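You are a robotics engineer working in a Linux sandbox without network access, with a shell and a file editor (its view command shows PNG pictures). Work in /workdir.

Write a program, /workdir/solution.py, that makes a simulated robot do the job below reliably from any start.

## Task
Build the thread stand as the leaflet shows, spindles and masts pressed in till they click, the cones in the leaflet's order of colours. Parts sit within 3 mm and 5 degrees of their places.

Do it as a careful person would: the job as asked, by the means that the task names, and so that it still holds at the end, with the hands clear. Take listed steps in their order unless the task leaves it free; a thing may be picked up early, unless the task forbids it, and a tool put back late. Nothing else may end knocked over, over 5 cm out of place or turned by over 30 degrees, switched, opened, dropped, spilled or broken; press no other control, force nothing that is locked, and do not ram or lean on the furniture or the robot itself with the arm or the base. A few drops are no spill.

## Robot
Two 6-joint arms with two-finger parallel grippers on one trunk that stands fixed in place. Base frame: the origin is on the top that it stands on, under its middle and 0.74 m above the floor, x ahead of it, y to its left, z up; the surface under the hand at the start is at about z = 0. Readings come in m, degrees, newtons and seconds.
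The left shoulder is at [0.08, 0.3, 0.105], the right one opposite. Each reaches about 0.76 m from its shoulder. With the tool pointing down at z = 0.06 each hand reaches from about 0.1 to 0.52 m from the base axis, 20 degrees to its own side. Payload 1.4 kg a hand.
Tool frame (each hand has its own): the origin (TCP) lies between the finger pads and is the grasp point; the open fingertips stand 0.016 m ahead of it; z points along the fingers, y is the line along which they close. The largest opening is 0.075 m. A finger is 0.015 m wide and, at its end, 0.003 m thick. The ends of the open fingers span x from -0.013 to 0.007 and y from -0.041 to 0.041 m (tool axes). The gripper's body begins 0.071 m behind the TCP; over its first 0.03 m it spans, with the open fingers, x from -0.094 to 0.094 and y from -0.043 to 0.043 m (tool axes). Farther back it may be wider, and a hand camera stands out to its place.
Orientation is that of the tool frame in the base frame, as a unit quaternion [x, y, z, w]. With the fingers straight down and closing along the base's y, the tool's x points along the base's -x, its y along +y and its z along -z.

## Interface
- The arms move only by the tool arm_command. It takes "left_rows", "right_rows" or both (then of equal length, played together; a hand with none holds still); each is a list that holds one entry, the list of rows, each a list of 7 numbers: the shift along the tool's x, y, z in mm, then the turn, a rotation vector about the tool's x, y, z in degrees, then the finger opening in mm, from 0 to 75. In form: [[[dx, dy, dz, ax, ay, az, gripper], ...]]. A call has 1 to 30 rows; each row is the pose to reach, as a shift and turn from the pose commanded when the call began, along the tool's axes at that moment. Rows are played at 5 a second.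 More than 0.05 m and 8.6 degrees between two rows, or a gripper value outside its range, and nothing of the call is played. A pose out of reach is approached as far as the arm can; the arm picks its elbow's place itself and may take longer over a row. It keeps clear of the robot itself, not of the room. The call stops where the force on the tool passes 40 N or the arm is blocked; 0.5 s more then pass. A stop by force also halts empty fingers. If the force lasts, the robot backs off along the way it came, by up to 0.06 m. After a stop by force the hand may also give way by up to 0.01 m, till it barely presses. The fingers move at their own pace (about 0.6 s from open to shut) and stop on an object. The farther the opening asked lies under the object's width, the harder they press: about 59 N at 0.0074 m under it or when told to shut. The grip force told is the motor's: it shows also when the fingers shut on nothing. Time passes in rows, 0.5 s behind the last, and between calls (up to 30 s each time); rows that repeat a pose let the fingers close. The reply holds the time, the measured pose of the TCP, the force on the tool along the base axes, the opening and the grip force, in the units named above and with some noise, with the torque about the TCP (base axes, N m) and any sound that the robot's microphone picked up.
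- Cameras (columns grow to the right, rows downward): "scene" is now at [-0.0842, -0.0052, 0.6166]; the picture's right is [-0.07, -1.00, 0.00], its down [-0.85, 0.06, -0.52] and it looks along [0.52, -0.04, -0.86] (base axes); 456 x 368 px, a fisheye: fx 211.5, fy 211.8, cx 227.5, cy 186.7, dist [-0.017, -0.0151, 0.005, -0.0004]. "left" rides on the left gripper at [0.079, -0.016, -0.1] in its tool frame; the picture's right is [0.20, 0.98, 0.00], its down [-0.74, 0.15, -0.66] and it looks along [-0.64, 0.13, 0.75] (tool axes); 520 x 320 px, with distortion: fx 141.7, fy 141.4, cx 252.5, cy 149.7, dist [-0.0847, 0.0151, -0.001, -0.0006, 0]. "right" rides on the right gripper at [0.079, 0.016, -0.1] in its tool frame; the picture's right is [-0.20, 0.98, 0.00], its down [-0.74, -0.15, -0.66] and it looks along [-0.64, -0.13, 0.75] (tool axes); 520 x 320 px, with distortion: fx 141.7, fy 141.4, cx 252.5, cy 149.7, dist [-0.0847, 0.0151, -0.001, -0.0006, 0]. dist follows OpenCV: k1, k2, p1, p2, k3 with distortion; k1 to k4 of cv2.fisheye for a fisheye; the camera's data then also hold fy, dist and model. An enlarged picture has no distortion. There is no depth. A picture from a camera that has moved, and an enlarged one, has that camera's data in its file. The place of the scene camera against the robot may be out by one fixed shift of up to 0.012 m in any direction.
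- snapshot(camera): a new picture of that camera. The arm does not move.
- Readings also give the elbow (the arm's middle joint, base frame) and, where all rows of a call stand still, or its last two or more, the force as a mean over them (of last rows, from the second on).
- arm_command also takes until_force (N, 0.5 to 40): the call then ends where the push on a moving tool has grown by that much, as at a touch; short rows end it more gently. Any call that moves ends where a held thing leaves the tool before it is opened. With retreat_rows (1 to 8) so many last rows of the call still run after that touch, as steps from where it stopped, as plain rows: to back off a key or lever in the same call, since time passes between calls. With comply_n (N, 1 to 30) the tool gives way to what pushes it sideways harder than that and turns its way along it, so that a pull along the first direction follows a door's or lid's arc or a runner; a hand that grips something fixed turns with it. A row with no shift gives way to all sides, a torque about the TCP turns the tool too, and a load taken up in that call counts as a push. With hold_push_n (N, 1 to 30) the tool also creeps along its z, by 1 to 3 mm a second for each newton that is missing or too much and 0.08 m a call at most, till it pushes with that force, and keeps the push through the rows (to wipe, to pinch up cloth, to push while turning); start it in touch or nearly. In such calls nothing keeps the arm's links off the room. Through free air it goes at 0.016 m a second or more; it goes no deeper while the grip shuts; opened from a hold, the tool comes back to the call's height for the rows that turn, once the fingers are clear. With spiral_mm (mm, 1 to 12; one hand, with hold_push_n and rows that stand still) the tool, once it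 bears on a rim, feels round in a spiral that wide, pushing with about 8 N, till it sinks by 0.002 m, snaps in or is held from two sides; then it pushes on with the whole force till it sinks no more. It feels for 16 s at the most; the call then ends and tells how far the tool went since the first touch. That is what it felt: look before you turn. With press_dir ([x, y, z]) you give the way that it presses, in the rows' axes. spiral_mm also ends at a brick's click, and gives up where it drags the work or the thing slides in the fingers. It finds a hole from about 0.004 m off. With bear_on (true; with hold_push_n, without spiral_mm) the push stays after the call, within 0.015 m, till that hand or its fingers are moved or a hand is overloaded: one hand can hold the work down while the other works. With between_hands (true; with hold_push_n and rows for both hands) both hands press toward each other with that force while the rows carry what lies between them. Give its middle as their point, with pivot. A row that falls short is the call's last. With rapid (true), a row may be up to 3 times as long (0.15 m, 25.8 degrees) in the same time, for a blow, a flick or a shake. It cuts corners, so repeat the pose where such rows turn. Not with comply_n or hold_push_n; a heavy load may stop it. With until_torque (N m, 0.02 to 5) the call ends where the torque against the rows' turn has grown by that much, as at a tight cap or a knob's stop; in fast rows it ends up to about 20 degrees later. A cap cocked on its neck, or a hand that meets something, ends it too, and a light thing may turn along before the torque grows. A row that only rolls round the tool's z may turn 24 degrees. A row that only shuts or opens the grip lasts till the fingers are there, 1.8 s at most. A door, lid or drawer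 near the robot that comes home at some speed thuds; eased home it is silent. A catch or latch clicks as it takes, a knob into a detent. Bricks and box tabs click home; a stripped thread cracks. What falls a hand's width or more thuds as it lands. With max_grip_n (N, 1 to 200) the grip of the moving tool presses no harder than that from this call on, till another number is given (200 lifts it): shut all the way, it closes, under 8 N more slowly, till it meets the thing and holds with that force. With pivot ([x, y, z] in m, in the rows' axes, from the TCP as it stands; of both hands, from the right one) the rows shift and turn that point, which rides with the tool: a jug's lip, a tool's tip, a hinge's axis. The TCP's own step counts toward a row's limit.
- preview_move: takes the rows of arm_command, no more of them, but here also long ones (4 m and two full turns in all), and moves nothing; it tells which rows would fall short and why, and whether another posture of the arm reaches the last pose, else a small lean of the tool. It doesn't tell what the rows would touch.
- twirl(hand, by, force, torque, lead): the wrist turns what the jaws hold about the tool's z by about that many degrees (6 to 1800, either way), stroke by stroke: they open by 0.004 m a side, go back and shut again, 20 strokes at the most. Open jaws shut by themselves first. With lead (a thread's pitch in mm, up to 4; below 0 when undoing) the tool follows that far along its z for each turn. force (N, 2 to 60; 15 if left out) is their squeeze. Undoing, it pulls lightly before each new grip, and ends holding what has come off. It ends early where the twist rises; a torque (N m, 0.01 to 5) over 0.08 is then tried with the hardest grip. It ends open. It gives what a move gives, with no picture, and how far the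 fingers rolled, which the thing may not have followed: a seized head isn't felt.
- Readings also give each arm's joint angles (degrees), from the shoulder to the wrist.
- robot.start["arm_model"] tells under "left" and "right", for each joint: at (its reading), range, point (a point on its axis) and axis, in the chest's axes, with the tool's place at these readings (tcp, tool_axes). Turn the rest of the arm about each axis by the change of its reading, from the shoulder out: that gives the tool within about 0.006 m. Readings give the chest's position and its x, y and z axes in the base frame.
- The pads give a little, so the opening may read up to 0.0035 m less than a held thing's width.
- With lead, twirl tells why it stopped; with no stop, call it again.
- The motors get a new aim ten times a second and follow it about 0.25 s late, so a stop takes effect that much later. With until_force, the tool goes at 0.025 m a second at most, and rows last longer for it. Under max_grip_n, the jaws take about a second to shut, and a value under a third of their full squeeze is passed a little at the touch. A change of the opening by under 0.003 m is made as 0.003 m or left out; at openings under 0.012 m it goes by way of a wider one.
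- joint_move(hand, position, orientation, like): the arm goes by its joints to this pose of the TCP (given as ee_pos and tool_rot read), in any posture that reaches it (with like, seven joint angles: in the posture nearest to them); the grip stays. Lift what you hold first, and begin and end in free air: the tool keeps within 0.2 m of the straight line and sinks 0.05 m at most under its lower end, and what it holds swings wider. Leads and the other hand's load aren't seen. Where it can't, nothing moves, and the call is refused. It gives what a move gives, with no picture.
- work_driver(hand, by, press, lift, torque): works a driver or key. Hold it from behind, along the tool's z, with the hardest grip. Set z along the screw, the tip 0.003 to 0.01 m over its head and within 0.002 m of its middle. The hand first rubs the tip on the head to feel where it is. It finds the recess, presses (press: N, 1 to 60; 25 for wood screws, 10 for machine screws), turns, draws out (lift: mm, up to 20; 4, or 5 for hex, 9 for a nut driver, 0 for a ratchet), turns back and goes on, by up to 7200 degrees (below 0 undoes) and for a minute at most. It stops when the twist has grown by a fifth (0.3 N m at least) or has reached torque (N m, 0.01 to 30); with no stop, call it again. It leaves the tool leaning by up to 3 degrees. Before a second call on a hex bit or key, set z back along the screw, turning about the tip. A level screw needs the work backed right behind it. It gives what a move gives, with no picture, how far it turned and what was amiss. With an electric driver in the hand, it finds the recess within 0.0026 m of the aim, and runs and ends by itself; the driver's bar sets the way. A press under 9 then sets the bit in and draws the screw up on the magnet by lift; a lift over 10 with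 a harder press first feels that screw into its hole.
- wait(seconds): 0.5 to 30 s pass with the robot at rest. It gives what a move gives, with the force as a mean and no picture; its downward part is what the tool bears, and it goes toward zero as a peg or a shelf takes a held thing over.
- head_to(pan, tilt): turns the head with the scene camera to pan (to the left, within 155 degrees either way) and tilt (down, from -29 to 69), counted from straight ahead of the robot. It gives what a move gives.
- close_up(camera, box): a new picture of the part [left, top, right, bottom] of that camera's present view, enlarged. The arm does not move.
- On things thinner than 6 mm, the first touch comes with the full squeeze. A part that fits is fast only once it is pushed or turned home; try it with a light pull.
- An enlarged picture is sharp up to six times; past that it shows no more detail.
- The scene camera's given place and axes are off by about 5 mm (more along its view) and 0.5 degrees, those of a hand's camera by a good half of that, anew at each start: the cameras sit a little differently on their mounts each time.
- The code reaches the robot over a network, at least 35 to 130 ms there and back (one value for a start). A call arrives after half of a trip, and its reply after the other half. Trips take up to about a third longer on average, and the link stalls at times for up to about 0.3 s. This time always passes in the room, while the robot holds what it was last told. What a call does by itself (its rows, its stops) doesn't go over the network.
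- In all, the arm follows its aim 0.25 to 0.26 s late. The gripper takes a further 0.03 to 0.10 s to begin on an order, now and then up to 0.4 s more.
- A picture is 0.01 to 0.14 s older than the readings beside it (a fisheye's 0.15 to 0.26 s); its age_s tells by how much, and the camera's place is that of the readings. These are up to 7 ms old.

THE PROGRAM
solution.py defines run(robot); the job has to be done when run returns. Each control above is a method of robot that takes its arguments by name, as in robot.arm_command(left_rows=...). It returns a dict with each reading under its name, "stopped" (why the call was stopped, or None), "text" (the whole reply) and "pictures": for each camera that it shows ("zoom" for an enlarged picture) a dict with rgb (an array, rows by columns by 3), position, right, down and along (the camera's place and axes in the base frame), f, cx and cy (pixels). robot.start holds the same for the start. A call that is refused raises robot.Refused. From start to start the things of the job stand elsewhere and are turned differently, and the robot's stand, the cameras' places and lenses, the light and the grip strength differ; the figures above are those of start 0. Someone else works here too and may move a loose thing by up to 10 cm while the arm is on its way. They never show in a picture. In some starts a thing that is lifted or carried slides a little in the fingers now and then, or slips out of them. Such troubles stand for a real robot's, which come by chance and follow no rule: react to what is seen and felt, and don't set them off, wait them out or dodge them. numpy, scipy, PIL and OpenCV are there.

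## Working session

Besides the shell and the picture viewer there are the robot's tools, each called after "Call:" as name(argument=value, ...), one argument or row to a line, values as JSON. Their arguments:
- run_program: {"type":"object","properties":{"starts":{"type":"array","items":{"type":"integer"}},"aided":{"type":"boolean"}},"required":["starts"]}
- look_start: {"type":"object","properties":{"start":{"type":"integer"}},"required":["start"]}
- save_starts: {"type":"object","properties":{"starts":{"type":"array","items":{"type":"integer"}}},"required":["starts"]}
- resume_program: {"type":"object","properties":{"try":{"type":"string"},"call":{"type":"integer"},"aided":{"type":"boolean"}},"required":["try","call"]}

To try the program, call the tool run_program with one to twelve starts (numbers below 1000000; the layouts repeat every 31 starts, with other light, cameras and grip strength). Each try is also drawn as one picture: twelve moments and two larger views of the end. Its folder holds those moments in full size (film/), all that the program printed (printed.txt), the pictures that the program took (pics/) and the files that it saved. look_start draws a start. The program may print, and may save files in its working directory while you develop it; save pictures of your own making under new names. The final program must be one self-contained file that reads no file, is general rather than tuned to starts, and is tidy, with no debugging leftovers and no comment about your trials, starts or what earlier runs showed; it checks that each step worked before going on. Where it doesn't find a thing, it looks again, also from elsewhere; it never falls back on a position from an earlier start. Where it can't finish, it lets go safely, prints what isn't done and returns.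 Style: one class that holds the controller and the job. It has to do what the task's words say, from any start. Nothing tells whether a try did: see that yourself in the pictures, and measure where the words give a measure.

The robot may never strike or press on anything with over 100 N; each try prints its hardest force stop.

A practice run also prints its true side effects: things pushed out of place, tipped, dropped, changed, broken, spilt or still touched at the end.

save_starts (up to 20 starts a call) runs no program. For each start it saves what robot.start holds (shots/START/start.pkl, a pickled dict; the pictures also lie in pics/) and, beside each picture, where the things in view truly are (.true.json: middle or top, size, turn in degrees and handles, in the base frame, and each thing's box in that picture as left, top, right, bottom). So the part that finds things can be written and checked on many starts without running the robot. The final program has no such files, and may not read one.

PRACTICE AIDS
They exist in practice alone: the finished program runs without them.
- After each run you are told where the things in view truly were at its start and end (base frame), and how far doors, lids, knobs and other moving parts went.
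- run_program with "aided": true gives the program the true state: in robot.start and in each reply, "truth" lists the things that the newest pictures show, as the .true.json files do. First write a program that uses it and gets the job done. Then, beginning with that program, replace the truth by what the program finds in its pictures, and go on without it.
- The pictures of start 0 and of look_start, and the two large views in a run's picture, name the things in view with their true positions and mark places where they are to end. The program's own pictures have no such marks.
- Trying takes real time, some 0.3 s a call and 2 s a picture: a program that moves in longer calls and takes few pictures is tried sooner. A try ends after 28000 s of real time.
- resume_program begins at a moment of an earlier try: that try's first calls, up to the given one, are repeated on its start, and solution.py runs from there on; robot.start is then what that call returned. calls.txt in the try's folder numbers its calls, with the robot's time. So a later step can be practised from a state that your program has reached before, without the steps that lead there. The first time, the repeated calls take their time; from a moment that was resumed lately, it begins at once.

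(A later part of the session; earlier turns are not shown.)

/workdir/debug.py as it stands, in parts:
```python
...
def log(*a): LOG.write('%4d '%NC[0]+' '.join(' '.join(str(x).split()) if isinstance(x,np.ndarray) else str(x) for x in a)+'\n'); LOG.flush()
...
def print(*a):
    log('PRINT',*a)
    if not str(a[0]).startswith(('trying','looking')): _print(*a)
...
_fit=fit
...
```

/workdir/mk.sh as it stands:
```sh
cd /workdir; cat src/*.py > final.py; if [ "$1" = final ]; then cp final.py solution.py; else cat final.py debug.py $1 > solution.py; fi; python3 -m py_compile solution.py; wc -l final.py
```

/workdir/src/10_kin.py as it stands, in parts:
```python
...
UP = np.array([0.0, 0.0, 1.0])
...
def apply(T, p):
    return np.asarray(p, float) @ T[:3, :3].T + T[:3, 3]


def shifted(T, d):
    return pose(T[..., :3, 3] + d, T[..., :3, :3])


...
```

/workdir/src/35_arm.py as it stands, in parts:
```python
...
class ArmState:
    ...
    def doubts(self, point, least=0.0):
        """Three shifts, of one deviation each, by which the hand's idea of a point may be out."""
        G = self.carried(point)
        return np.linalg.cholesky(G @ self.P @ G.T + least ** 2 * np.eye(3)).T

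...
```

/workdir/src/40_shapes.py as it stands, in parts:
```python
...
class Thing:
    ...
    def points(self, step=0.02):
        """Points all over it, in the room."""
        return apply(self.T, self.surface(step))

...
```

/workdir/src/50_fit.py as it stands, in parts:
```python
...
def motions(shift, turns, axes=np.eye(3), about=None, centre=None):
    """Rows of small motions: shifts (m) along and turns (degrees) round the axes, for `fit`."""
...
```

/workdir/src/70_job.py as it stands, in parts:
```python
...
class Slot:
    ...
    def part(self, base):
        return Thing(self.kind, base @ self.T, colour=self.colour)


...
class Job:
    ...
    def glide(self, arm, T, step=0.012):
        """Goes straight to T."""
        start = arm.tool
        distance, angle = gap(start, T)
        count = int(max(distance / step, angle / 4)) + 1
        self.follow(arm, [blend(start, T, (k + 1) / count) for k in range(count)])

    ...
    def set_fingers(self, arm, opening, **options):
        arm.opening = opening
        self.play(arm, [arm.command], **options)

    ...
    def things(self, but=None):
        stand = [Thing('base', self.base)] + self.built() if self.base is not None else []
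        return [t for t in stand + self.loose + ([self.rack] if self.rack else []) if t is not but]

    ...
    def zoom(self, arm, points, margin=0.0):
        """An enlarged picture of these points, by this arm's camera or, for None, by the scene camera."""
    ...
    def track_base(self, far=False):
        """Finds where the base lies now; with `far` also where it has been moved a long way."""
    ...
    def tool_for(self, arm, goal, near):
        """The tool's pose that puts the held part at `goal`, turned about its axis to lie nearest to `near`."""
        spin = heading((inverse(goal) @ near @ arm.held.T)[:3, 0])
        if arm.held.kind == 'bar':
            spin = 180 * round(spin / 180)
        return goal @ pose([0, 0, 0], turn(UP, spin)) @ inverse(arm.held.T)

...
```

View /workdir/runs/023_start196/film.png

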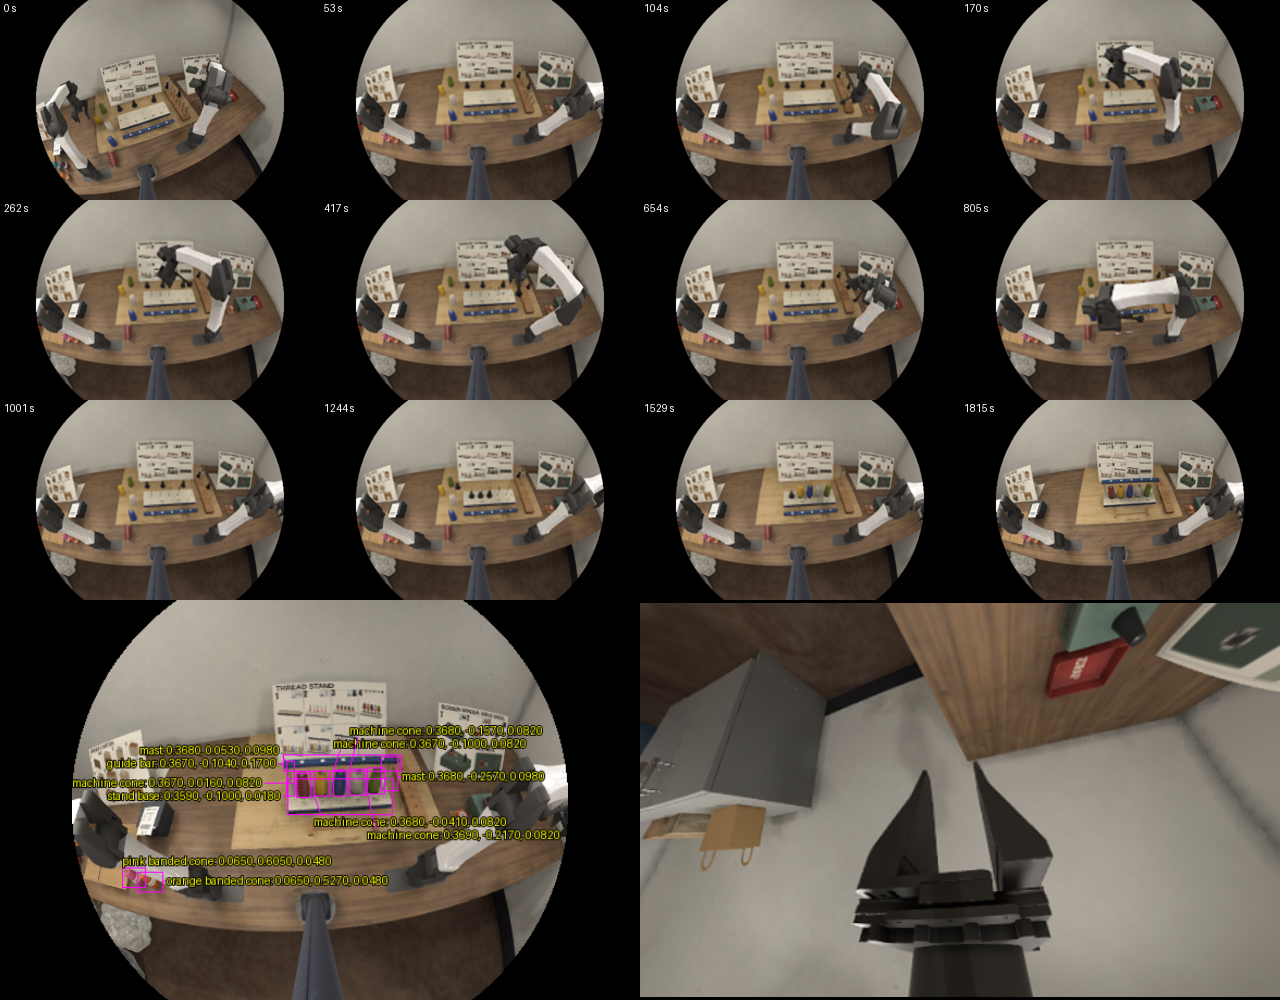

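```bash
cd /workdir && for s in 169 171 166 155 161 165 172; do echo "== $s"; grep -E "insp (mast|bar)|pins|===  (mast|bar)" runs/022_start$s/log.txt | cut -c1-200; done
```

```text
== 169
 780 ===  mast steel -> mast 1 0s cost 2.5 right [ 436. -364. 104.] lean 0 grip 20/115 | take 0.1 p[ 436. -364. 135.] hd 2 tilt 20 open 35 | put 2.1 p[339. 38. 129.] hd 52 tilt 20
 830    insp mast d [-0.1 -1.2 -1.3] lean 1.4 match 0.72 seen 0.69
 830 ===  mast steel -> mast 2 0s cost 1.6 right [ 478. -363. 104.] lean 0 grip 25/135 | take 0.0 p[ 479. -363. 155.] hd -8 tilt 25 open 35 | put 0.5 p[ 348. -272. 149.] hd 42 tilt 25
 895    insp mast d [ 0.1 -0.5 0.2] lean 1.4 match 0.70 seen 0.77
 895    insp mast d [ 0.1 -0.6 0.9] lean 0.3 match 0.67 seen 0.79
 895 ===  bar navy -> the guide bar 1s cost 5.3 left [ 222. -132. 18.] lean 2 grip 35/14 | take 0.8 p[222. -68. 24.] hd -91 tilt 37 open 46 | put 0.6 p[342. -53. 178.] hd -88 tilt 35
 914   pins [-0. -1. -0.1 -1. ]
 936    insp mast d [ 0.2 -1. 0.7] lean 1.0 match 0.70 seen 0.48
 936    insp mast d [-0.4 -0.9 0.8] lean 0.7 match 0.65 seen 0.49
 936    insp bar d [ 0.3 -2.5 -0.8] lean 1.3 match 0.80 seen 0.98
== 171
 758 ===  mast steel -> mast 1 0s cost 2.6 right [ 428. -357. 104.] lean 0 grip 25/135 | take 0.0 p[ 428. -357. 155.] hd -1 tilt 25 open 35 | put 1.5 p[345. 49. 149.] hd 40 tilt 25
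 779 ===  mast steel -> mast 1 0s cost 2.6 right [ 470. -357. 104.] lean 0 grip 25/135 | take 0.0 p[ 470. -357. 155.] hd -10 tilt 25 open 35 | put 1.5 p[345. 49. 149.] hd 40 tilt 25
 816    insp mast d [-0. 0.4 -0.3] lean 0.6 match 0.68 seen 0.72
 816 ===  mast steel -> mast 2 0s cost 1.3 right [ 427. -357. 104.] lean 1 grip 20/135 | take 0.0 p[ 428. -358. 155.] hd -10 tilt 19 open 35 | put 0.5 p[ 342. -261. 149.] hd 40 tilt 20
 871    insp mast d [ 0. 0.4 -0.1] lean 1.0 match 0.67 seen 0.72
 871    insp mast d [-0. -0.4 0.9] lean 0.5 match 0.68 seen 0.79
 871 ===  bar navy -> the guide bar 1s cost 7.1 left [ 226. -104. 14.] lean 1 grip 35/14 | take 2.3 p[227. -69. 22.] hd -90 tilt 36 open 46 | put 1.9 p[344. -71. 178.] hd -90 tilt 35
 895    insp mast d [ 0. 0.4 -0. ] lean 0.9 match 0.68 seen 0.72
 895    insp mast d [-0.2 -0.3 1. ] lean 0.5 match 0.66 seen 0.79
 895 ===  bar navy -> the guide bar 1s cost 5.2 left [ 225. -105. 20.] lean 2 grip 35/14 | take 0.6 p[227. -41. 25.] hd -91 tilt 37 open 46 | put 0.7 p[344. -42. 178.] hd -90 tilt 35
 913   pins [-0.2 -0.2 0. -0.2]
 936    insp mast d [ 0.1 -0. 0.5] lean 0.4 match 0.69 seen 0.46
 936    insp mast d [-0.1 -0.5 0.4] lean 0.1 match 0.63 seen 0.50
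 936    insp bar d [ 0.9 -1. -0.2] lean 1.0 match 0.83 seen 0.99
== 166
 680 ===  mast steel -> mast 1 0s cost 3.5 left [ 450. -157. 104.] lean 0 grip 50/128 | take 0.6 p[ 440. -145. 148.] hd -48 tilt 50 open 35 | put 0.9 p[339. 255. 142.] hd -38 tilt 50
 727    insp mast d [-0.9 1.1 -0.8] lean 1.0 match 0.70 seen 0.77
 727 ===  mast steel -> mast 2 0s cost 1.7 right [ 492. -155. 104.] lean 0 grip 25/115 | take 0.0 p[ 492. -155. 135.] hd 23 tilt 25 open 35 | put 1.2 p[362. -64. 129.] hd 92 tilt 25
 771    insp mast d [-0.4 0.8 0.1] lean 0.7 match 0.73 seen 0.79
 771    insp mast d [-0.1 0. -0.4] lean 1.3 match 0.75 seen 0.73
 771 ===  bar navy -> the guide bar 2s cost 8.0 left [169. 80. 14.] lean 5 grip 35/14 | take 1.7 p[144. 34. 18.] hd -117 tilt 30 open 46 | put 2.4 p[358. 38. 178.] hd -88 tilt 35
 788   pins [-0.3 0.4 0.1 0.5]
 828    insp mast d [-0.2 0.4 0.6] lean 0.5 match 0.71 seen 0.45
 828    insp mast d [0. 0. 0.] lean 0.0 match 0.73 seen 0.47
 828    insp bar d [0.1 0.5 0.2] lean 0.9 match 0.85 seen 0.98
== 155
 713 ===  mast steel -> mast 1 0s cost 2.7 right [ 456. -359. 104.] lean 0 grip 25/115 | take 0.0 p[ 456. -359. 135.] hd 1 tilt 25 open 35 | put 2.2 p[371. 47. 129.] hd 50 tilt 25
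 751    insp mast d [ 0.1 0. -0.8] lean 0.1 match 0.72 seen 0.76
 751 ===  mast steel -> mast 2 0s cost 1.6 right [ 498. -358. 104.] lean 0 grip 25/135 | take 0.0 p[ 498. -359. 155.] hd -10 tilt 25 open 35 | put 0.5 p[ 371. -263. 149.] hd 40 tilt 25
 775    insp mast d [ 0.1 0. -0.2] lean 0.5 match 0.72 seen 0.75
 822 ===  mast steel -> a free place 13s cost 18.3 right [ 493. -223. 11.] lean 90 grip 80/117 | take 0.6 p[ 468. -245. 25.] hd 40 tilt 10 open 35 | put 14.0 p[174. 28. 19.] hd 135 tilt 10
 853    insp mast d [ 0.1 0. -0.1] lean 0.6 match 0.71 seen 0.75
 853 ===  mast steel -> mast 2 1s cost 8.5 right [150. 53. 10.] lean 90 grip 65/87 | take 2.5 p[152. 51. 26.] hd 136 tilt 25 open 35 | put 2.7 p[ 358. -274. 101.] hd 40 tilt 65
 863    insp mast d [ 0.1 -0. -0. ] lean 0.6 match 0.72 seen 0.75
 863 ===  mast steel -> a free place 9s cost 11.1 right [154. 51. 9.] lean 93 grip 80/83 | take 0.9 p[154. 51. 24.] hd -45 tilt 13 open 35 | put 6.7 p[ 486. -368. 103.] hd 40 tilt 80
 911    insp mast d [ 0. -0. -0.6] lean 0.0 match 0.75 seen 0.75
 911 ===  mast steel -> mast 2 0s cost 1.5 right [ 455. -358. 104.] lean 0 grip 20/135 | take 0.2 p[ 455. -358. 155.] hd -10 tilt 20 open 35 | put 0.6 p[ 371. -263. 149.] hd 40 tilt 20
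 949    insp mast d [0.2 0. 0.2] lean 0.4 match 0.73 seen 0.81
 949    insp mast d [ 0. -0. 0.8] lean 0.5 match 0.70 seen 0.80
 949 ===  bar navy -> the guide bar 6s cost 12.3 right [281. -69. 22.] lean 92 grip 90/6 | take 3.4 p[281. -98. 33.] hd 64 tilt 5 open 21 | put 4.3 p[361. -79. 170.] hd -5 tilt 90
 975    insp mast d [0.1 0. 0.3] lean 0.3 match 0.72 seen 0.80
 975    insp mast d [ 0. -0.1 0.4] lean 0.5 match 0.69 seen 0.79
 975 ===  bar navy -> a free place 14s cost 53.4 right [301. -67. 18.] lean 1 grip 0/16 | take 43.2 p[301. -96. 28.] hd -169 tilt 1 open 46 | put 8.6 p[ 248. -137. 34.] hd 0 tilt 0
1004    insp mast d [0. 0. 0.3] lean 0.2 match 0.73 seen 0.80
1004    insp mast d [-0.1 0.1 -0.5] lean 0.7 match 0.71 seen 0.75
1004 ===  bar navy -> the guide bar 6s cost 12.0 right [259. -63. 24.] lean 93 grip 90/6 | take 3.1 p[262. -93. 34.] hd 60 tilt 6 open 36 | put 4.4 p[361. -78. 170.] hd -5 tilt 90
1040    insp mast d [0. 0. 0.1] lean 0.1 match 0.73 seen 0.80
1040    insp mast d [ 0. -0.1 0.1] lean 0.4 match 0.72 seen 0.79
1040 ===  bar navy -> a free place 7s cost 11.2 left [257. -69. 13.] lean 1 grip 10/16 | take 1.1 p[253. -39. 24.] hd -83 tilt 9 open 46 | put 8.5 p[249. -78. 34.] hd -90 tilt 10
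1063    insp mast d [0. 0. 0.1] lean 0.1 match 0.73 seen 0.80
1063    insp mast d [-0.1 0. -0.7] lean 0.7 match 0.70 seen 0.75
1063 ===  bar navy -> the guide bar 1s cost 6.0 left [ 252. -114. 19.] lean 2 grip 40/14 | take 0.8 p[252. -49. 24.] hd -90 tilt 42 open 46 | put 0.9 p[371. -44. 178.] hd -90 tilt 40
1082   pins [-0.2 -0.2 -0. -0.2]
1113    insp mast d [ 0.1 -0.2 0.8] lean 0.5 match 0.69 seen 0.46
1113    insp mast d [-0. -0.5 0.4] lean 0.1 match 0.69 seen 0.48
1113    insp bar d [ 0.5 0.4 -0. ] lean 0.7 match 0.83 seen 0.98
== 161
 794 ===  mast steel -> mast 1 0s cost 2.5 right [ 444. -368. 104.] lean 0 grip 25/135 | take 0.0 p[ 444. -368. 155.] hd -0 tilt 25 open 35 | put 1.5 p[362. 38. 149.] hd 39 tilt 25
 897    insp mast d [0.1 0.7 1.4] lean 0.5 match 0.69 seen 0.80
 897 ===  mast steel -> mast 2 0s cost 1.6 right [ 485. -369. 104.] lean 0 grip 25/135 | take 0.0 p[ 486. -369. 155.] hd -10 tilt 25 open 35 | put 0.6 p[ 359. -272. 149.] hd 39 tilt 25
 933    insp mast d [0.1 0.4 1.3] lean 0.4 match 0.70 seen 0.80
 933    insp mast d [ 0. -0. 0.] lean 0.0 match 0.65 seen 0.73
 933 ===  bar navy -> the guide bar 2s cost 6.5 left [ 177. -136. 11.] lean 2 grip 40/14 | take 1.4 p[163. -73. 17.] hd -75 tilt 42 open 37 | put 0.7 p[361. -53. 178.] hd -91 tilt 40
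 950   pins [0.2 0.4 0.1 0.4]
1006    insp mast d [ 0.1 -0.4 0.6] lean 0.7 match 0.70 seen 0.45
1006    insp mast d [-0. -0.1 0.2] lean 0.6 match 0.65 seen 0.43
1006    insp bar d [ 2. -0.1 0.4] lean 2.0 match 0.85 seen 0.99
== 165
 769 ===  mast steel -> mast 1 0s cost 2.9 right [ 442. -354. 104.] lean 6 grip 25/115 | take 0.1 p[ 439. -356. 135.] hd 5 tilt 30 open 35 | put 2.3 p[364. 54. 129.] hd 50 tilt 25
 856    insp mast d [0.1 0.4 1.1] lean 0.5 match 0.71 seen 0.80
 856 ===  mast steel -> mast 2 0s cost 1.7 right [ 492. -347. 104.] lean 3 grip 25/135 | take 0.0 p[ 492. -345. 155.] hd -5 tilt 24 open 35 | put 0.6 p[ 364. -256. 149.] hd 40 tilt 25
 894    insp mast d [0.1 0.3 0.6] lean 0.3 match 0.72 seen 0.80
 894    insp mast d [-0.6 -1.1 0.7] lean 0.5 match 0.66 seen 0.79
 894 ===  bar navy -> the guide bar 1s cost 5.7 left [ 244. -101. 20.] lean 2 grip 40/14 | take 0.6 p[244. -36. 25.] hd -91 tilt 42 open 46 | put 0.9 p[364. -37. 178.] hd -90 tilt 40
 914    insp mast d [-0. 0.2 0.7] lean 0.3 match 0.73 seen 0.80
 914    insp mast d [-0.5 -1.1 0.6] lean 0.5 match 0.67 seen 0.79
 914 ===  bar navy -> the guide bar 1s cost 5.8 left [ 241. -101. 20.] lean 2 grip 40/14 | take 0.7 p[244. -37. 25.] hd -93 tilt 42 open 46 | put 0.9 p[364. -37. 178.] hd -90 tilt 40
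 932   pins [ 0.3 -0.7 -0.1 -0.7]
 951    insp mast d [ 0.1 -0.3 0.5] lean 0.5 match 0.71 seen 0.47
 951    insp mast d [-0.5 -0.7 -0.2] lean 0.4 match 0.68 seen 0.45
 951    insp bar d [ 0.9 -1.2 -0. ] lean 3.0 match 0.80 seen 0.98
== 172
 812 ===  mast steel -> mast 1 0s cost 3.2 right [ 462. -340. 104.] lean 1 grip 30/135 | take 0.0 p[ 462. -340. 155.] hd -9 tilt 29 open 35 | put 1.7 p[375. 64. 149.] hd 40 tilt 30
 878    insp mast d [0. 0.2 0.7] lean 0.2 match 0.73 seen 0.81
 878 ===  mast steel -> mast 2 0s cost 1.9 right [ 504. -340. 104.] lean 0 grip 25/135 | take 0.3 p[ 504. -340. 155.] hd -9 tilt 25 open 35 | put 0.6 p[ 376. -246. 149.] hd 50 tilt 25
 930    insp mast d [0.1 0.1 0.8] lean 0.4 match 0.73 seen 0.80
 930    insp mast d [ 0.1 -0. 0.3] lean 0.4 match 0.71 seen 0.79
 930 ===  bar navy -> a free place 5s cost 10.4 right [ 210. -115. 14.] lean 1 grip 0/16 | take 1.1 p[ 210. -115. 24.] hd 26 tilt 1 open 37 | put 8.8 p[253. -91. 34.] hd 0 tilt 0
 953    insp mast d [0.1 0.1 0.8] lean 0.4 match 0.74 seen 0.80
 953    insp mast d [ 0. -0. 0.4] lean 0.4 match 0.71 seen 0.79
 953 ===  bar navy -> the guide bar 1s cost 6.9 left [259. -92. 15.] lean 1 grip 40/14 | take 1.7 p[259. -28. 22.] hd -91 tilt 40 open 46 | put 0.9 p[375. -26. 178.] hd -90 tilt 40
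 976   pins [ 0. -0.2 -0.1 -0.2]
1004    insp mast d [ 0.1 -0.3 0.7] lean 0.6 match 0.70 seen 0.47
1004    insp mast d [-0.3 -0.7 0.8] lean 0.3 match 0.69 seen 0.50
1004    insp bar d [ 0.5 -0.3 -0.1] lean 1.2 match 0.86 seen 0.98
```

```bash
cd /workdir && awk '/===  mast/{f=1} f' runs/022_start169/log.txt | grep -vE "reg |travel|settle|insp (cone|holder)" | cut -c1-190 | tail -75
```

```text
 808   AIM mast 1
 811    fit mast d [0.2 0.2 0.5] [-0. 0. -0.1] m 0.73 s 0.54 dr [0. 0. 0.1] nv 2 c [339.8 39.1 127. ] lean 0.8 
 812   glide [337.1 35.7 154.9] err [ 0.6 -0. -3.9] F [1.2 3.5 0.6] w 9.9
 817    fit mast d [ 0.1 0.1 -0.3] [-0.1 0.1 0.1] m 0.67 s 0.55 dr [-0. -0. -0.] nv 2 c [339.4 37.4 121.4] lean 0.7 
 818   dip [0.5 0.2 7.4] -> [-1.1 -1.2 -2.3]
 819   glide [337.2 35.8 138.3] err [-0.3 0.3 6.1] F [ 0.9 0.1 -0.1] w 9.9
 820    press [-2.2 -2.3 4.8] F [ 1. -0.9 1.4] w 9.9
 821    press [-2.1 -3.1 -1.2] F [1.5 3.6 9.7] w 9.9
 822    TEXT ['heard: snap'] w 0.0592 0.0099
 822    press [-2.2 -3.5 -5.9] F [0.7 0. 8.9] w 9.9
 823    press [-1.5 -2.3 -4.4] F [1.7 1.4 2.3] w 9.9
 824   fingers 34.9
 825   glide [320.3 14.1 198.3] err [ 0.2 1.1 -2. ] F [-1.1 -1.7 -1.2] w 34.9
 830    insp mast d [-0.1 -1.2 -1.3] lean 1.4 match 0.72 seen 0.69
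 830 ===  mast steel -> mast 2 0s cost 1.6 right [ 478. -363. 104.] lean 0 grip 25/135 | take 0.0 p[ 479. -363. 155.] hd -8 tilt 25 open 35 | put 0.5 p[ 348. -272. 149.] hd 42 tilt 25
 833    fit mast d [-0.3 -0.1 0. ] [-0. -0. 0.] m 0.63 s 0.78 dr [ 0.1 0.1 -0.2] nv 2 c [ 478. -363.1 104. ] lean 0.4 
 834   glide [ 455.1 -360. 206. ] err [-0.7 0.7 -0.2] F [ 1.1 -0.5 1.4] w 34.9
 835   glide [ 473.7 -362.6 165.1] err [ 0.2 1.7 -1. ] F [2.2 1.2 2.7] w 34.9
 836   glide [ 478.3 -363.2 154.8] err [-0.7 0.6 0.3] F [-0.6 0.5 1.1] w 34.9
 837   fingers 9.6
 838   glide [ 477.4 -362.5 154.6] err [-0. 0.4 0.4] F [ 1.6 -1.3 1.3] w 9.6
 839   glide [ 477.4 -362.5 194.6] err [0.4 0.4 2.6] F [-6.3 -1.2 -4.3] w 9.6
 840    fit rack d [-0.4 1.4 -8.8] [-0.2 0.5 -0.5] m 0.69 s 0.62 dr [0. 0. 0.] nv 1 c [ 351.7 -364.7 24.2] lean 0.5 
 840   hangs False
 844    fit mast d [ 0.7 0.1 -1.4] [ 0.1 -0.2 -0. ] m 0.71 s 0.64 dr [ 0. -0. 0.1] nv 2 c [ 350.1 -274.3 132. ] lean 0.5 
 845   AIM mast 2
 848    fit mast d [ 0.2 0.1 -0.3] [ 0.1 -0.1 -0.1] m 0.71 s 0.65 dr [ 0. -0. 0.1] nv 2 c [ 350.1 -274.3 131.8] lean 0.6 
 849   glide [ 346.7 -271.8 173.5] err [2. 0.6 0.3] F [ 1.7 -0.1 1.5] w 9.6
 853    fit mast d [ 0. 0. -0.2] [-0. 0. 0.] m 0.70 s 0.65 dr [-0. -0. 0.1] nv 2 c [ 347.7 -271.5 121. ] lean 0.9 
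 854   dip [0.9 0.2 7.1] -> [-1.5 0.5 -2.2]
 855   glide [ 347.9 -271.7 156.8] err [-1.2 -0. 7.5] F [ 0.7 -0.5 6.4] w 9.6
 856   glide [ 347.9 -271.7 174.8] err [ 0.6 0. -0. ] F [-1.9 0.2 -2. ] w 9.6
 857   AIM mast 2
 860    fit mast d [-0.3 -0.3 0.7] [-0.2 0.2 0. ] m 0.71 s 0.64 dr [ 0. -0. 0.2] nv 2 c [ 348.2 -271. 122.7] lean 0.2 
 871    fit mast d [ 0.1 -0.1 -0.4] [-0. -0.1 0.1] m 0.71 s 0.64 dr [ 0. -0.1 0.1] nv 2 c [ 349.4 -271.9 122.8] lean 0.6 
 882    fit mast d [ 0. -0. 0.] [-0. -0. 0.1] m 0.73 s 0.64 dr [ 0.1 -0. 0.1] nv 2 c [ 349.3 -271.6 122.7] lean 0.3 
 883   dip [ 1.1 -0.4 8.9] -> [-0.7 0.2 -3.1]
 884   glide [ 347.7 -271.9 156.4] err [0. 0.6 3.5] F [1.8 0. 2.1] w 9.6
 885    press [-0.9 0.1 8.4] F [ 0.1 -0.1 3.1] w 9.6
 886    press [-2.1 0.2 3.5] F [1.4 0.1 4.7] w 9.9
 887    press [-2.3 0. 1.6] F [ 1.3 0. 11.1] w 9.6
 888    TEXT ['heard: snap'] w 0.0592 0.0096
 888    press [-3.9 -0.4 -3. ] F [ 1. 0.5 12.1] w 9.6
 889    press [-1.5 0. -2.1] F [-2.2 -0.2 -0.4] w 9.6
 890   fingers 34.6
 891   glide [ 323. -293. 215.8] err [-1.1 2.1 0.8] F [-1.1 2. -1.6] w 34.6
 895    insp mast d [ 0.1 -0.5 0.2] lean 1.4 match 0.70 seen 0.77
 895    insp mast d [ 0.1 -0.6 0.9] lean 0.3 match 0.67 seen 0.79
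 895 ===  bar navy -> the guide bar 1s cost 5.3 left [ 222. -132. 18.] lean 2 grip 35/14 | take 0.8 p[222. -68. 24.] hd -91 tilt 37 open 46 | put 0.6 p[342. -53. 178.] hd -88 tilt 35
 896   resync left True
 901    fit bar d [-2.4 -0.4 4.8] [2.3 0.1 1.1] m 0.73 s 0.95 dr [-0.5 -0.2 0.2] nv 2 c [ 219.2 -133.1 22.6] lean 0.4 TE [ 0.6 -0.5 -1.4] 0
 901    fit bar d [-0.8 0.6 0.9] [ 1.8 10.8 1.5] m 0.46 s 0.95 dr [-0.4 0.9 0.5] nv 2 c [ 218.5 -132.7 24.7] lean 79.1 TE [-0.1 -0.1 0.7] 0
 902   glide [218.9 -35.8 76.4] err [1.3 0.7 0.6] F [-0.8 2.1 -0.8] w 47.4
 903   glide [218.6 -62.9 40.4] err [ 0. 2. -3.1] F [-0.2 1.7 0.6] w 47.4
 904   glide [218.5 -69.6 31.5] err [-0.4 2.1 -1.5] F [-0.5 2. 0. ] w 47.4
 906   fingers 21.8
 907   glide [217.9 -70.1 71.2] err [ 2. -1.3 -1.1 1.9 -1.3 -1.2] F [-0.3 0.7 -2. ] w 21.8
 911    fit bar d [ 1. -1.9 0.3] [-0.5 0. -0.1] m 0.76 s 0.72 dr [ 0.7 0.1 -0.1] nv 2 c [ 345.8 -119.8 210.4] lean 1.2 TE [-0.9 0.6 -0.6] 1
 913    fit mast d [0. 0.1 0. ] [ 0.5 -0. -0. ] m 0.56 s 0.77 dr [0. 0. 0.] nv 1 c [339.4 37.5 98. ] lean 0.5 
 914    fit mast d [0. 0.1 0. ] [ 0.3 -0. -0. ] m 0.61 s 0.77 dr [0. 0. 0.] nv 1 c [ 348.2 -272.1 98. ] lean 0.3 
 914   pins [-0. -1. -0.1 -1. ]
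 914   AIM the guide bar
 917    fit bar d [ 0.1 -0.2 -0.3] [-0. -0. -0.] m 0.77 s 0.73 dr [ 0.2 0. -0. ] nv 2 c [ 346.7 -119.7 210.2] lean 1.1 TE [-0.1 0.8 -0.8] 1
 918   glide [340. -52. 203.] err [-1.2 -2.5 -6.2 0.3 -2.4 -4.6] F [ 2.3 -1.3 0.3] w 21.8
 926    fit bar d [ 0.3 0. -0.4] [0.2 0.1 0.1] m 0.77 s 0.73 dr [0.5 0.2 0.1] nv 2 c [ 342.5 -118.2 192.6] lean 0.3 TE [-0.2 0.2 -1.4] 1
 927   dip [-0.6 -1.2 4.9 -1. -1.2 4.6] -> [ 0.2 -2.2 -4.5 -0.4 -2.3 -1.3]
 928   glide [340.6 -52.7 186.8] err [ 1.6 -0.8 -6.4 1. -0.8 -3.8] F [ 5.3 -4.3 2.2] w 21.8
 929   glide [340.6 -52.7 179.3] err [ 2. -1.2 -1.3 1.4 -1.3 -0.9] F [ 2.1 -1.5 1.1] w 21.8
 930   fingers 47.7
 931   glide [340.7 -12. 240.6] err [ 0. -1.6 0.4] F [-3.4 1.8 -4.3] w 47.7
 936    insp mast d [ 0.2 -1. 0.7] lean 1.0 match 0.70 seen 0.48
 936    insp mast d [-0.4 -0.9 0.8] lean 0.7 match 0.65 seen 0.49
 936    insp bar d [ 0.3 -2.5 -0.8] lean 1.3 match 0.80 seen 0.98
 936 PRINT the stand is built
 937 END holder [ -1. -116. 25.] 0 | cone [ 0. 116. 52.] 0 | holder [ 1. 116. 25.] 0 | cone [ 0. 59. 52.] 0 | holder [ 1. 59. 25.] 0 | cone [ 2. -1. 52.] 0 | holder [ 1. -58. 25.] 0 | cone [
```

```bash
cd /workdir && cat > t68.py <<'E'
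import glob,re,numpy as np
np.set_printoptions(precision=1,suppress=True,linewidth=200)
R={}
for f in sorted(glob.glob('runs/01[6-9]_*/log.txt')+glob.glob('runs/02*/log.txt')):
    L=open(f).read().split('\n')
    end=[l for l in L if ' END ' in l]
    if not end: continue
    P=[(m[0],np.array([float(x) for x in m[1].split()])) for m in re.findall(r'(\w+) \[([^\]]*)\]',end[0])]
    Z={'spindle':35,'holder':25,'cone':52,'mast':68,'bar':140}
    P=[(k,p) for k,p in P if abs(p[2]-Z[k])<2 and abs(p[0])<8 and abs(p[1])<160]
    def nom(k,p): return np.array([0,0 if k=='bar' else np.sign(p[1])*155 if k=='mast' else round(p[1]/58)*58])
    ref=[(nom(k,p),p[:2]-nom(k,p)) for k,p in P if k in('spindle','holder')]
    if len(ref)<6: continue
    y=np.array([n[1] for n,d in ref]); D=np.array([d for n,d in ref]); a=np.polyfit(y,D[:,0],1); my=D[:,1].mean()
    for k,p in P:
        n=nom(k,p); R.setdefault(k,[]).append((*(p[:2]-n-[np.polyval(a,n[1]),my]),f[5:17]))
for k,v in R.items():
    d=np.array([x[:2] for x in v]); r=np.linalg.norm(d,axis=1)
    print(k,len(v),'mean',d.mean(0),'sd',d.std(0),'r pct50,90,97,max',np.percentile(r,[50,90,97,100]),[(v[i][2],d[i].round(1).tolist()) for i in np.argsort(-r)[:4]])
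V={}
for f in glob.glob('runs/02[012]*/log.txt'):
    seen=set()
    for m in re.findall(r'insp (\w+) d \[([^\]]*)\] lean ([\d.]+) match ([\d.]+)',open(f).read()):
        if float(m[3])>0.5: V.setdefault(m[0],[]).append([float(x) for x in m[1].split()])
for k,v in V.items():
    v=np.array(v); print(k,len(v),v.mean(0),v.std(0),np.percentile(abs(v[:,1]),[50,90,99,100]))
E
python3 t68.py
```

```text
holder 215 mean [-0.   0.1] sd [0.4 0.5] r pct50,90,97,max [0.5 1.  1.1 1.4] [('022_start168', [1.2, -0.8]), ('018_start68/', [0.5, 1.1]), ('020_start105', [1.2, 0.0]), ('022_start166', [-0.4, 1.1])]
cone 213 mean [-0.1  0.2] sd [0.8 0.8] r pct50,90,97,max [1.1 1.6 1.9 2.2] [('021_start135', [-1.8, 1.2]), ('018_start74/', [-0.2, -2.1]), ('020_start112', [1.3, 1.6]), ('020_start112', [-1.3, 1.6])]
spindle 159 mean [ 0.  -0.1] sd [0.3 0.3] r pct50,90,97,max [0.3 0.7 0.9 1.1] [('018_start68/', [-0.7, -0.9]), ('018_start64/', [0.9, 0.1]), ('022_start166', [0.3, -0.9]), ('021_start124', [0.7, -0.6])]
mast 15 mean [-0.  -0.6] sd [0.7 0.4] r pct50,90,97,max [1.  1.4 1.6 1.7] [('020_start93/', [-1.1, -1.4]), ('021_start132', [1.0, -1.0]), ('018_start72/', [-1.4, -0.1]), ('021_start136', [-0.6, -1.1])]
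bar 27 mean [ 0.3 -0.8] sd [0.8 1.1] r pct50,90,97,max [1.2 2.4 2.9 3.2] [('022_start169', [-0.6, -3.1]), ('018_start73/', [1.0, -2.7]), ('020_start93/', [-0.7, -2.4]), ('021_start136', [0.8, -2.1])]
spindle 1202 [ 0.1 -0.1  0.9] [0.1 0.2 0.6] [0.1 0.4 0.7 1.1]
holder 1051 [-0.5  0.   0.5] [0.3 0.4 0.8] [0.3 0.6 0.9 1.3]
cone 1701 [-0.1  0.2 -0.4] [0.3 0.7 1.1] [0.6 1.2 1.7 1.8]
mast 250 [-0.   0.   0.2] [0.2 0.6 0.7] [0.3 0.8 2.6 2.7]
bar 22 [ 0.9 -0.6 -0. ] [0.5 0.9 0.4] [0.5 1.6 2.4 2.5]
```

```bash
cd /workdir && cat > x_mast.py <<'E'

# ---- practice: how masts and bar give sideways
_prepare=Job.prepare
def prepare(s):
    _prepare(s); s.slots=[x for x in s.slots if x.kind in('mast','bar')]
Job.prepare=prepare
_insert=Job.insert
def insert(s,arm,way):
    _insert(s,arm,way)
    slot=way.slot
    if slot not in s.slots: return
    def look(tag):
        s.track_base(); out=[]
        for sl in s.slots:
            if not (sl is slot or slot.kind=='bar'): continue
            p=sl.part(s.base)
            if p.kind=='mast':
                spread=motions(np.zeros(3),[2,2,0],about=apply(p.T,0.008*UP),centre=p.centre); pt=[0,0,0.156]
            else: spread=motions([0.002,0.003,0.001],[0.3,2,0.5]); pt=p.middle
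            far=s.zoom(None,p.points(),0.012); f=_fit(p,[far],spread,s.things())
            out.append('%s far %s m%.2f'%(p.kind,apply(f.T-p.T,pt)[:2]*1000,f.match))
            if sl is slot:
                near=s.zoom(arm,p.points(),0.012); near.doubts=arm.doubts(p.centre); f=_fit(p,[near,far],spread,s.things())
                out.append('both %s m%.2f'%(apply(f.T-p.T,pt)[:2]*1000,f.match))
        tr=[(np.array(t['centre'])*1000,t['tilt']) for t in s.robot.truth if t['name'] in('mast','guide bar','stand base') and (t['name']!='mast' or abs(t['centre'][2]-0.098)<0.003) and (t['name']!='guide bar' or slot.kind=='bar')]
        log('EXP',tag,'hand',(arm.tool-T0)[:3,3]*1000,'F',arm.force,'|',' | '.join(out),'| base',(s.base-b0)[:2,3]*1000,'T',tr)
    T0=s.tool_for(arm,s.base@slot.T,way.T); T1=arm.tool; b0=s.base
    look('held '+slot.name)
    for d in ((0,0),(0,3),(0,-3),(3,0),(-3,0),(0,7),(0,0)):
        if d!=(0,0) or arm.opening>0: 
            s.set_fingers(arm,0.0)
            s.glide(arm,shifted(T1,(T0-T1)[:3,3]*[1,1,0]+0.001*np.r_[d,0]),0.002)
            look('  push %s'%(d,))
        h=arm.held; arm.held=None
        s.set_fingers(arm,way.opening); look('  open')
        arm.held=h
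Job.insert=insert
E
sh mk.sh x_mast.py
```

```text
2446 final.py
```

Call:
run_program(
  starts=[196,169,166],
  aided=true,
)

```text
start 196: the program ran to its end; ended at 340 s after 407 calls; force stops 0; side effects: none; picture: runs/024_start196/film.png
truly, at the start (base frame, m): stand base middle [0.358, -0.1, 0.018], turned -90.0 degrees; cone holder middle [0.48, 0.046, 0.031], turned 0.0 degrees; machine cone middle [0.128, 0.161, 0.019], turned 90.0 degrees; cone holder middle [0.47, -0.216, 0.031], turned 34.0 degrees; machine cone middle [0.423, 0.222, 0.054], turned -117.0 degrees; cone holder middle [0.478, -0.066, 0.031], turned -17.0 degrees; machine cone middle [0.226, 0.132, 0.054], turned 166.0 degrees; cone holder middle [0.445, -0.416, 0.031], turned 179.0 degrees; machine cone middle [0.335, 0.135, 0.054], turned 150.0 degrees; cone holder middle [0.57, -0.373, 0.031], turned 95.0 degrees; machine cone middle [0.501, 0.166, 0.054], turned -113.0 degrees; guide bar middle [0.245, -0.1, 0.024], turned -90.0 degrees; spindle middle [0.244, -0.35, 0.071], turned 0.0 degrees; spindle middle [0.286, -0.35, 0.071], turned 0.0 degrees; spindle middle [0.328, -0.35, 0.071], turned 0.0 degrees; mast middle [0.45, -0.346, 0.104], turned 0.0 degrees
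truly, at the end (base frame, m): stand base middle [0.358, -0.1, 0.018], turned -90.0 degrees; cone holder middle [0.48, 0.046, 0.031], turned 0.0 degrees; machine cone middle [0.128, 0.161, 0.019], turned 90.0 degrees; cone holder middle [0.47, -0.216, 0.031], turned 34.0 degrees; machine cone middle [0.423, 0.222, 0.054], turned -117.0 degrees; cone holder middle [0.478, -0.066, 0.031], turned -17.0 degrees; machine cone middle [0.226, 0.132, 0.054], turned 166.0 degrees; cone holder middle [0.445, -0.416, 0.031], turned 179.0 degrees; machine cone middle [0.335, 0.135, 0.054], turned 150.0 degrees; cone holder middle [0.57, -0.373, 0.031], turned 95.0 degrees; machine cone middle [0.501, 0.166, 0.054], turned -113.0 degrees; guide bar middle [0.368, -0.102, 0.17], turned -90.0 degrees; spindle middle [0.412, -0.35, 0.071], turned 0.0 degrees; mast middle [0.368, 0.054, 0.098], turned 94.0 degrees; mast middle [0.368, -0.256, 0.098], turned 50.0 degrees; pink banded cone middle [0.065, 0.605, 0.048], turned 0.0 degrees
the stand is built

start 169: the program ran to its end; ended at 334 s after 414 calls; force stops 0; side effects: none; picture: runs/024_start169/film.png
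truly, at the start (base frame, m): stand base middle [0.339, -0.106, 0.018], turned -88.0 degrees; cone holder middle [0.481, 0.166, 0.031], turned 155.0 degrees; machine cone middle [0.47, -0.104, 0.054], turned -69.0 degrees; cone holder middle [0.26, 0.212, 0.031], turned 2.0 degrees; machine cone middle [0.084, 0.102, 0.019], turned 91.0 degrees; cone holder middle [0.44, 0.048, 0.031], turned -177.0 degrees; machine cone middle [0.191, 0.228, 0.054], turned -91.0 degrees; cone holder middle [0.508, -0.435, 0.031], turned -109.0 degrees; machine cone middle [0.274, 0.123, 0.054], turned 46.0 degrees; cone holder middle [0.401, -0.424, 0.031], turned 175.0 degrees; machine cone middle [0.34, 0.313, 0.019], turned 167.0 degrees; guide bar middle [0.223, -0.122, 0.024], turned -90.0 degrees; spindle middle [0.232, -0.359, 0.071], turned 2.0 degrees; spindle middle [0.274, -0.358, 0.071], turned 2.0 degrees; spindle middle [0.316, -0.357, 0.071], turned 2.0 degrees; spindle middle [0.358, -0.356, 0.071], turned 2.0 degrees
truly, at the end (base frame, m): stand base middle [0.339, -0.106, 0.018], turned -88.0 degrees; cone holder middle [0.481, 0.166, 0.031], turned 155.0 degrees; machine cone middle [0.47, -0.104, 0.054], turned -69.0 degrees; cone holder middle [0.26, 0.212, 0.031], turned 2.0 degrees; machine cone middle [0.084, 0.102, 0.019], turned 91.0 degrees; cone holder middle [0.44, 0.048, 0.031], turned -177.0 degrees; machine cone middle [0.191, 0.228, 0.054], turned -91.0 degrees; cone holder middle [0.508, -0.435, 0.031], turned -109.0 degrees; machine cone middle [0.274, 0.123, 0.054], turned 46.0 degrees; cone holder middle [0.401, -0.424, 0.031], turned 175.0 degrees; machine cone middle [0.34, 0.313, 0.019], turned 167.0 degrees; guide bar middle [0.349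, -0.105, 0.17], turned -88.0 degrees; spindle middle [0.4, -0.355, 0.071], turned 2.0 degrees; mast middle [0.344, 0.05, 0.098], turned 91.0 degrees; mast middle [0.353, -0.26, 0.098], turned 52.0 degrees; pink banded cone middle [0.065, 0.605, 0.048], turned 0.0 degrees
the stand is built

start 166: the program ran to its end; ended at 375 s after 474 calls; force stops 0; side effects: none; picture: runs/024_start166/film.png
truly, at the start (base frame, m): stand base middle [0.339, 0.1, 0.018], turned -87.0 degrees; cone holder middle [0.454, 0.251, 0.031], turned 3.0 degrees; machine cone middle [0.385, 0.337, 0.054], turned 3.0 degrees; cone holder middle [0.464, 0.192, 0.031], turned -167.0 degrees; machine cone middle [0.319, 0.334, 0.054], turned -73.0 degrees; cone holder middle [0.442, 0.046, 0.031], turned 82.0 degrees; cone holder middle [0.446, -0.026, 0.031], turned 130.0 degrees; machine cone middle [0.46, 0.393, 0.054], turned 57.0 degrees; cone holder middle [0.551, -0.217, 0.031], turned -101.0 degrees; machine cone middle [0.34, 0.442, 0.054], turned 172.0 degrees; guide bar middle [0.161, 0.088, 0.017], turned -118.0 degrees; spindle middle [0.278, -0.153, 0.071], turned 3.0 degrees; spindle middle [0.32, -0.151, 0.071], turned 3.0 degrees; spindle middle [0.362, -0.15, 0.071], turned 3.0 degrees; spindle middle [0.404, -0.148, 0.071], turned 3.0 degrees; mast middle [0.446, -0.146, 0.104], turned 3.0 degrees
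truly, at the end (base frame, m): stand base middle [0.338, 0.1, 0.018], turned -87.0 degrees; cone holder middle [0.454, 0.251, 0.031], turned 3.0 degrees; machine cone middle [0.385, 0.337, 0.054], turned 3.0 degrees; cone holder middle [0.464, 0.192, 0.031], turned -167.0 degrees; machine cone middle [0.319, 0.334, 0.054], turned -73.0 degrees; cone holder middle [0.442, 0.046, 0.031], turned 82.0 degrees; machine cone middle [0.195, 0.359, 0.054], turned -109.0 degrees; cone holder middle [0.446, -0.026, 0.031], turned 130.0 degrees; machine cone middle [0.46, 0.393, 0.054], turned 57.0 degrees; cone holder middle [0.551, -0.217, 0.031], turned -101.0 degrees; machine cone middle [0.34, 0.442, 0.054], turned 172.0 degrees; guide bar middle [0.348, 0.099, 0.17], turned -87.0 degrees; mast middle [0.339, 0.255, 0.098], turned 3.0 degrees; mast middle [0.356, -0.055, 0.098], turned 43.0 degrees; orange banded cone middle [0.065, 0.727, 0.048], turned 70.0 degrees; pink banded cone middle [0.065, 0.805, 0.048], turned 0.0 degrees
the stand is built
```

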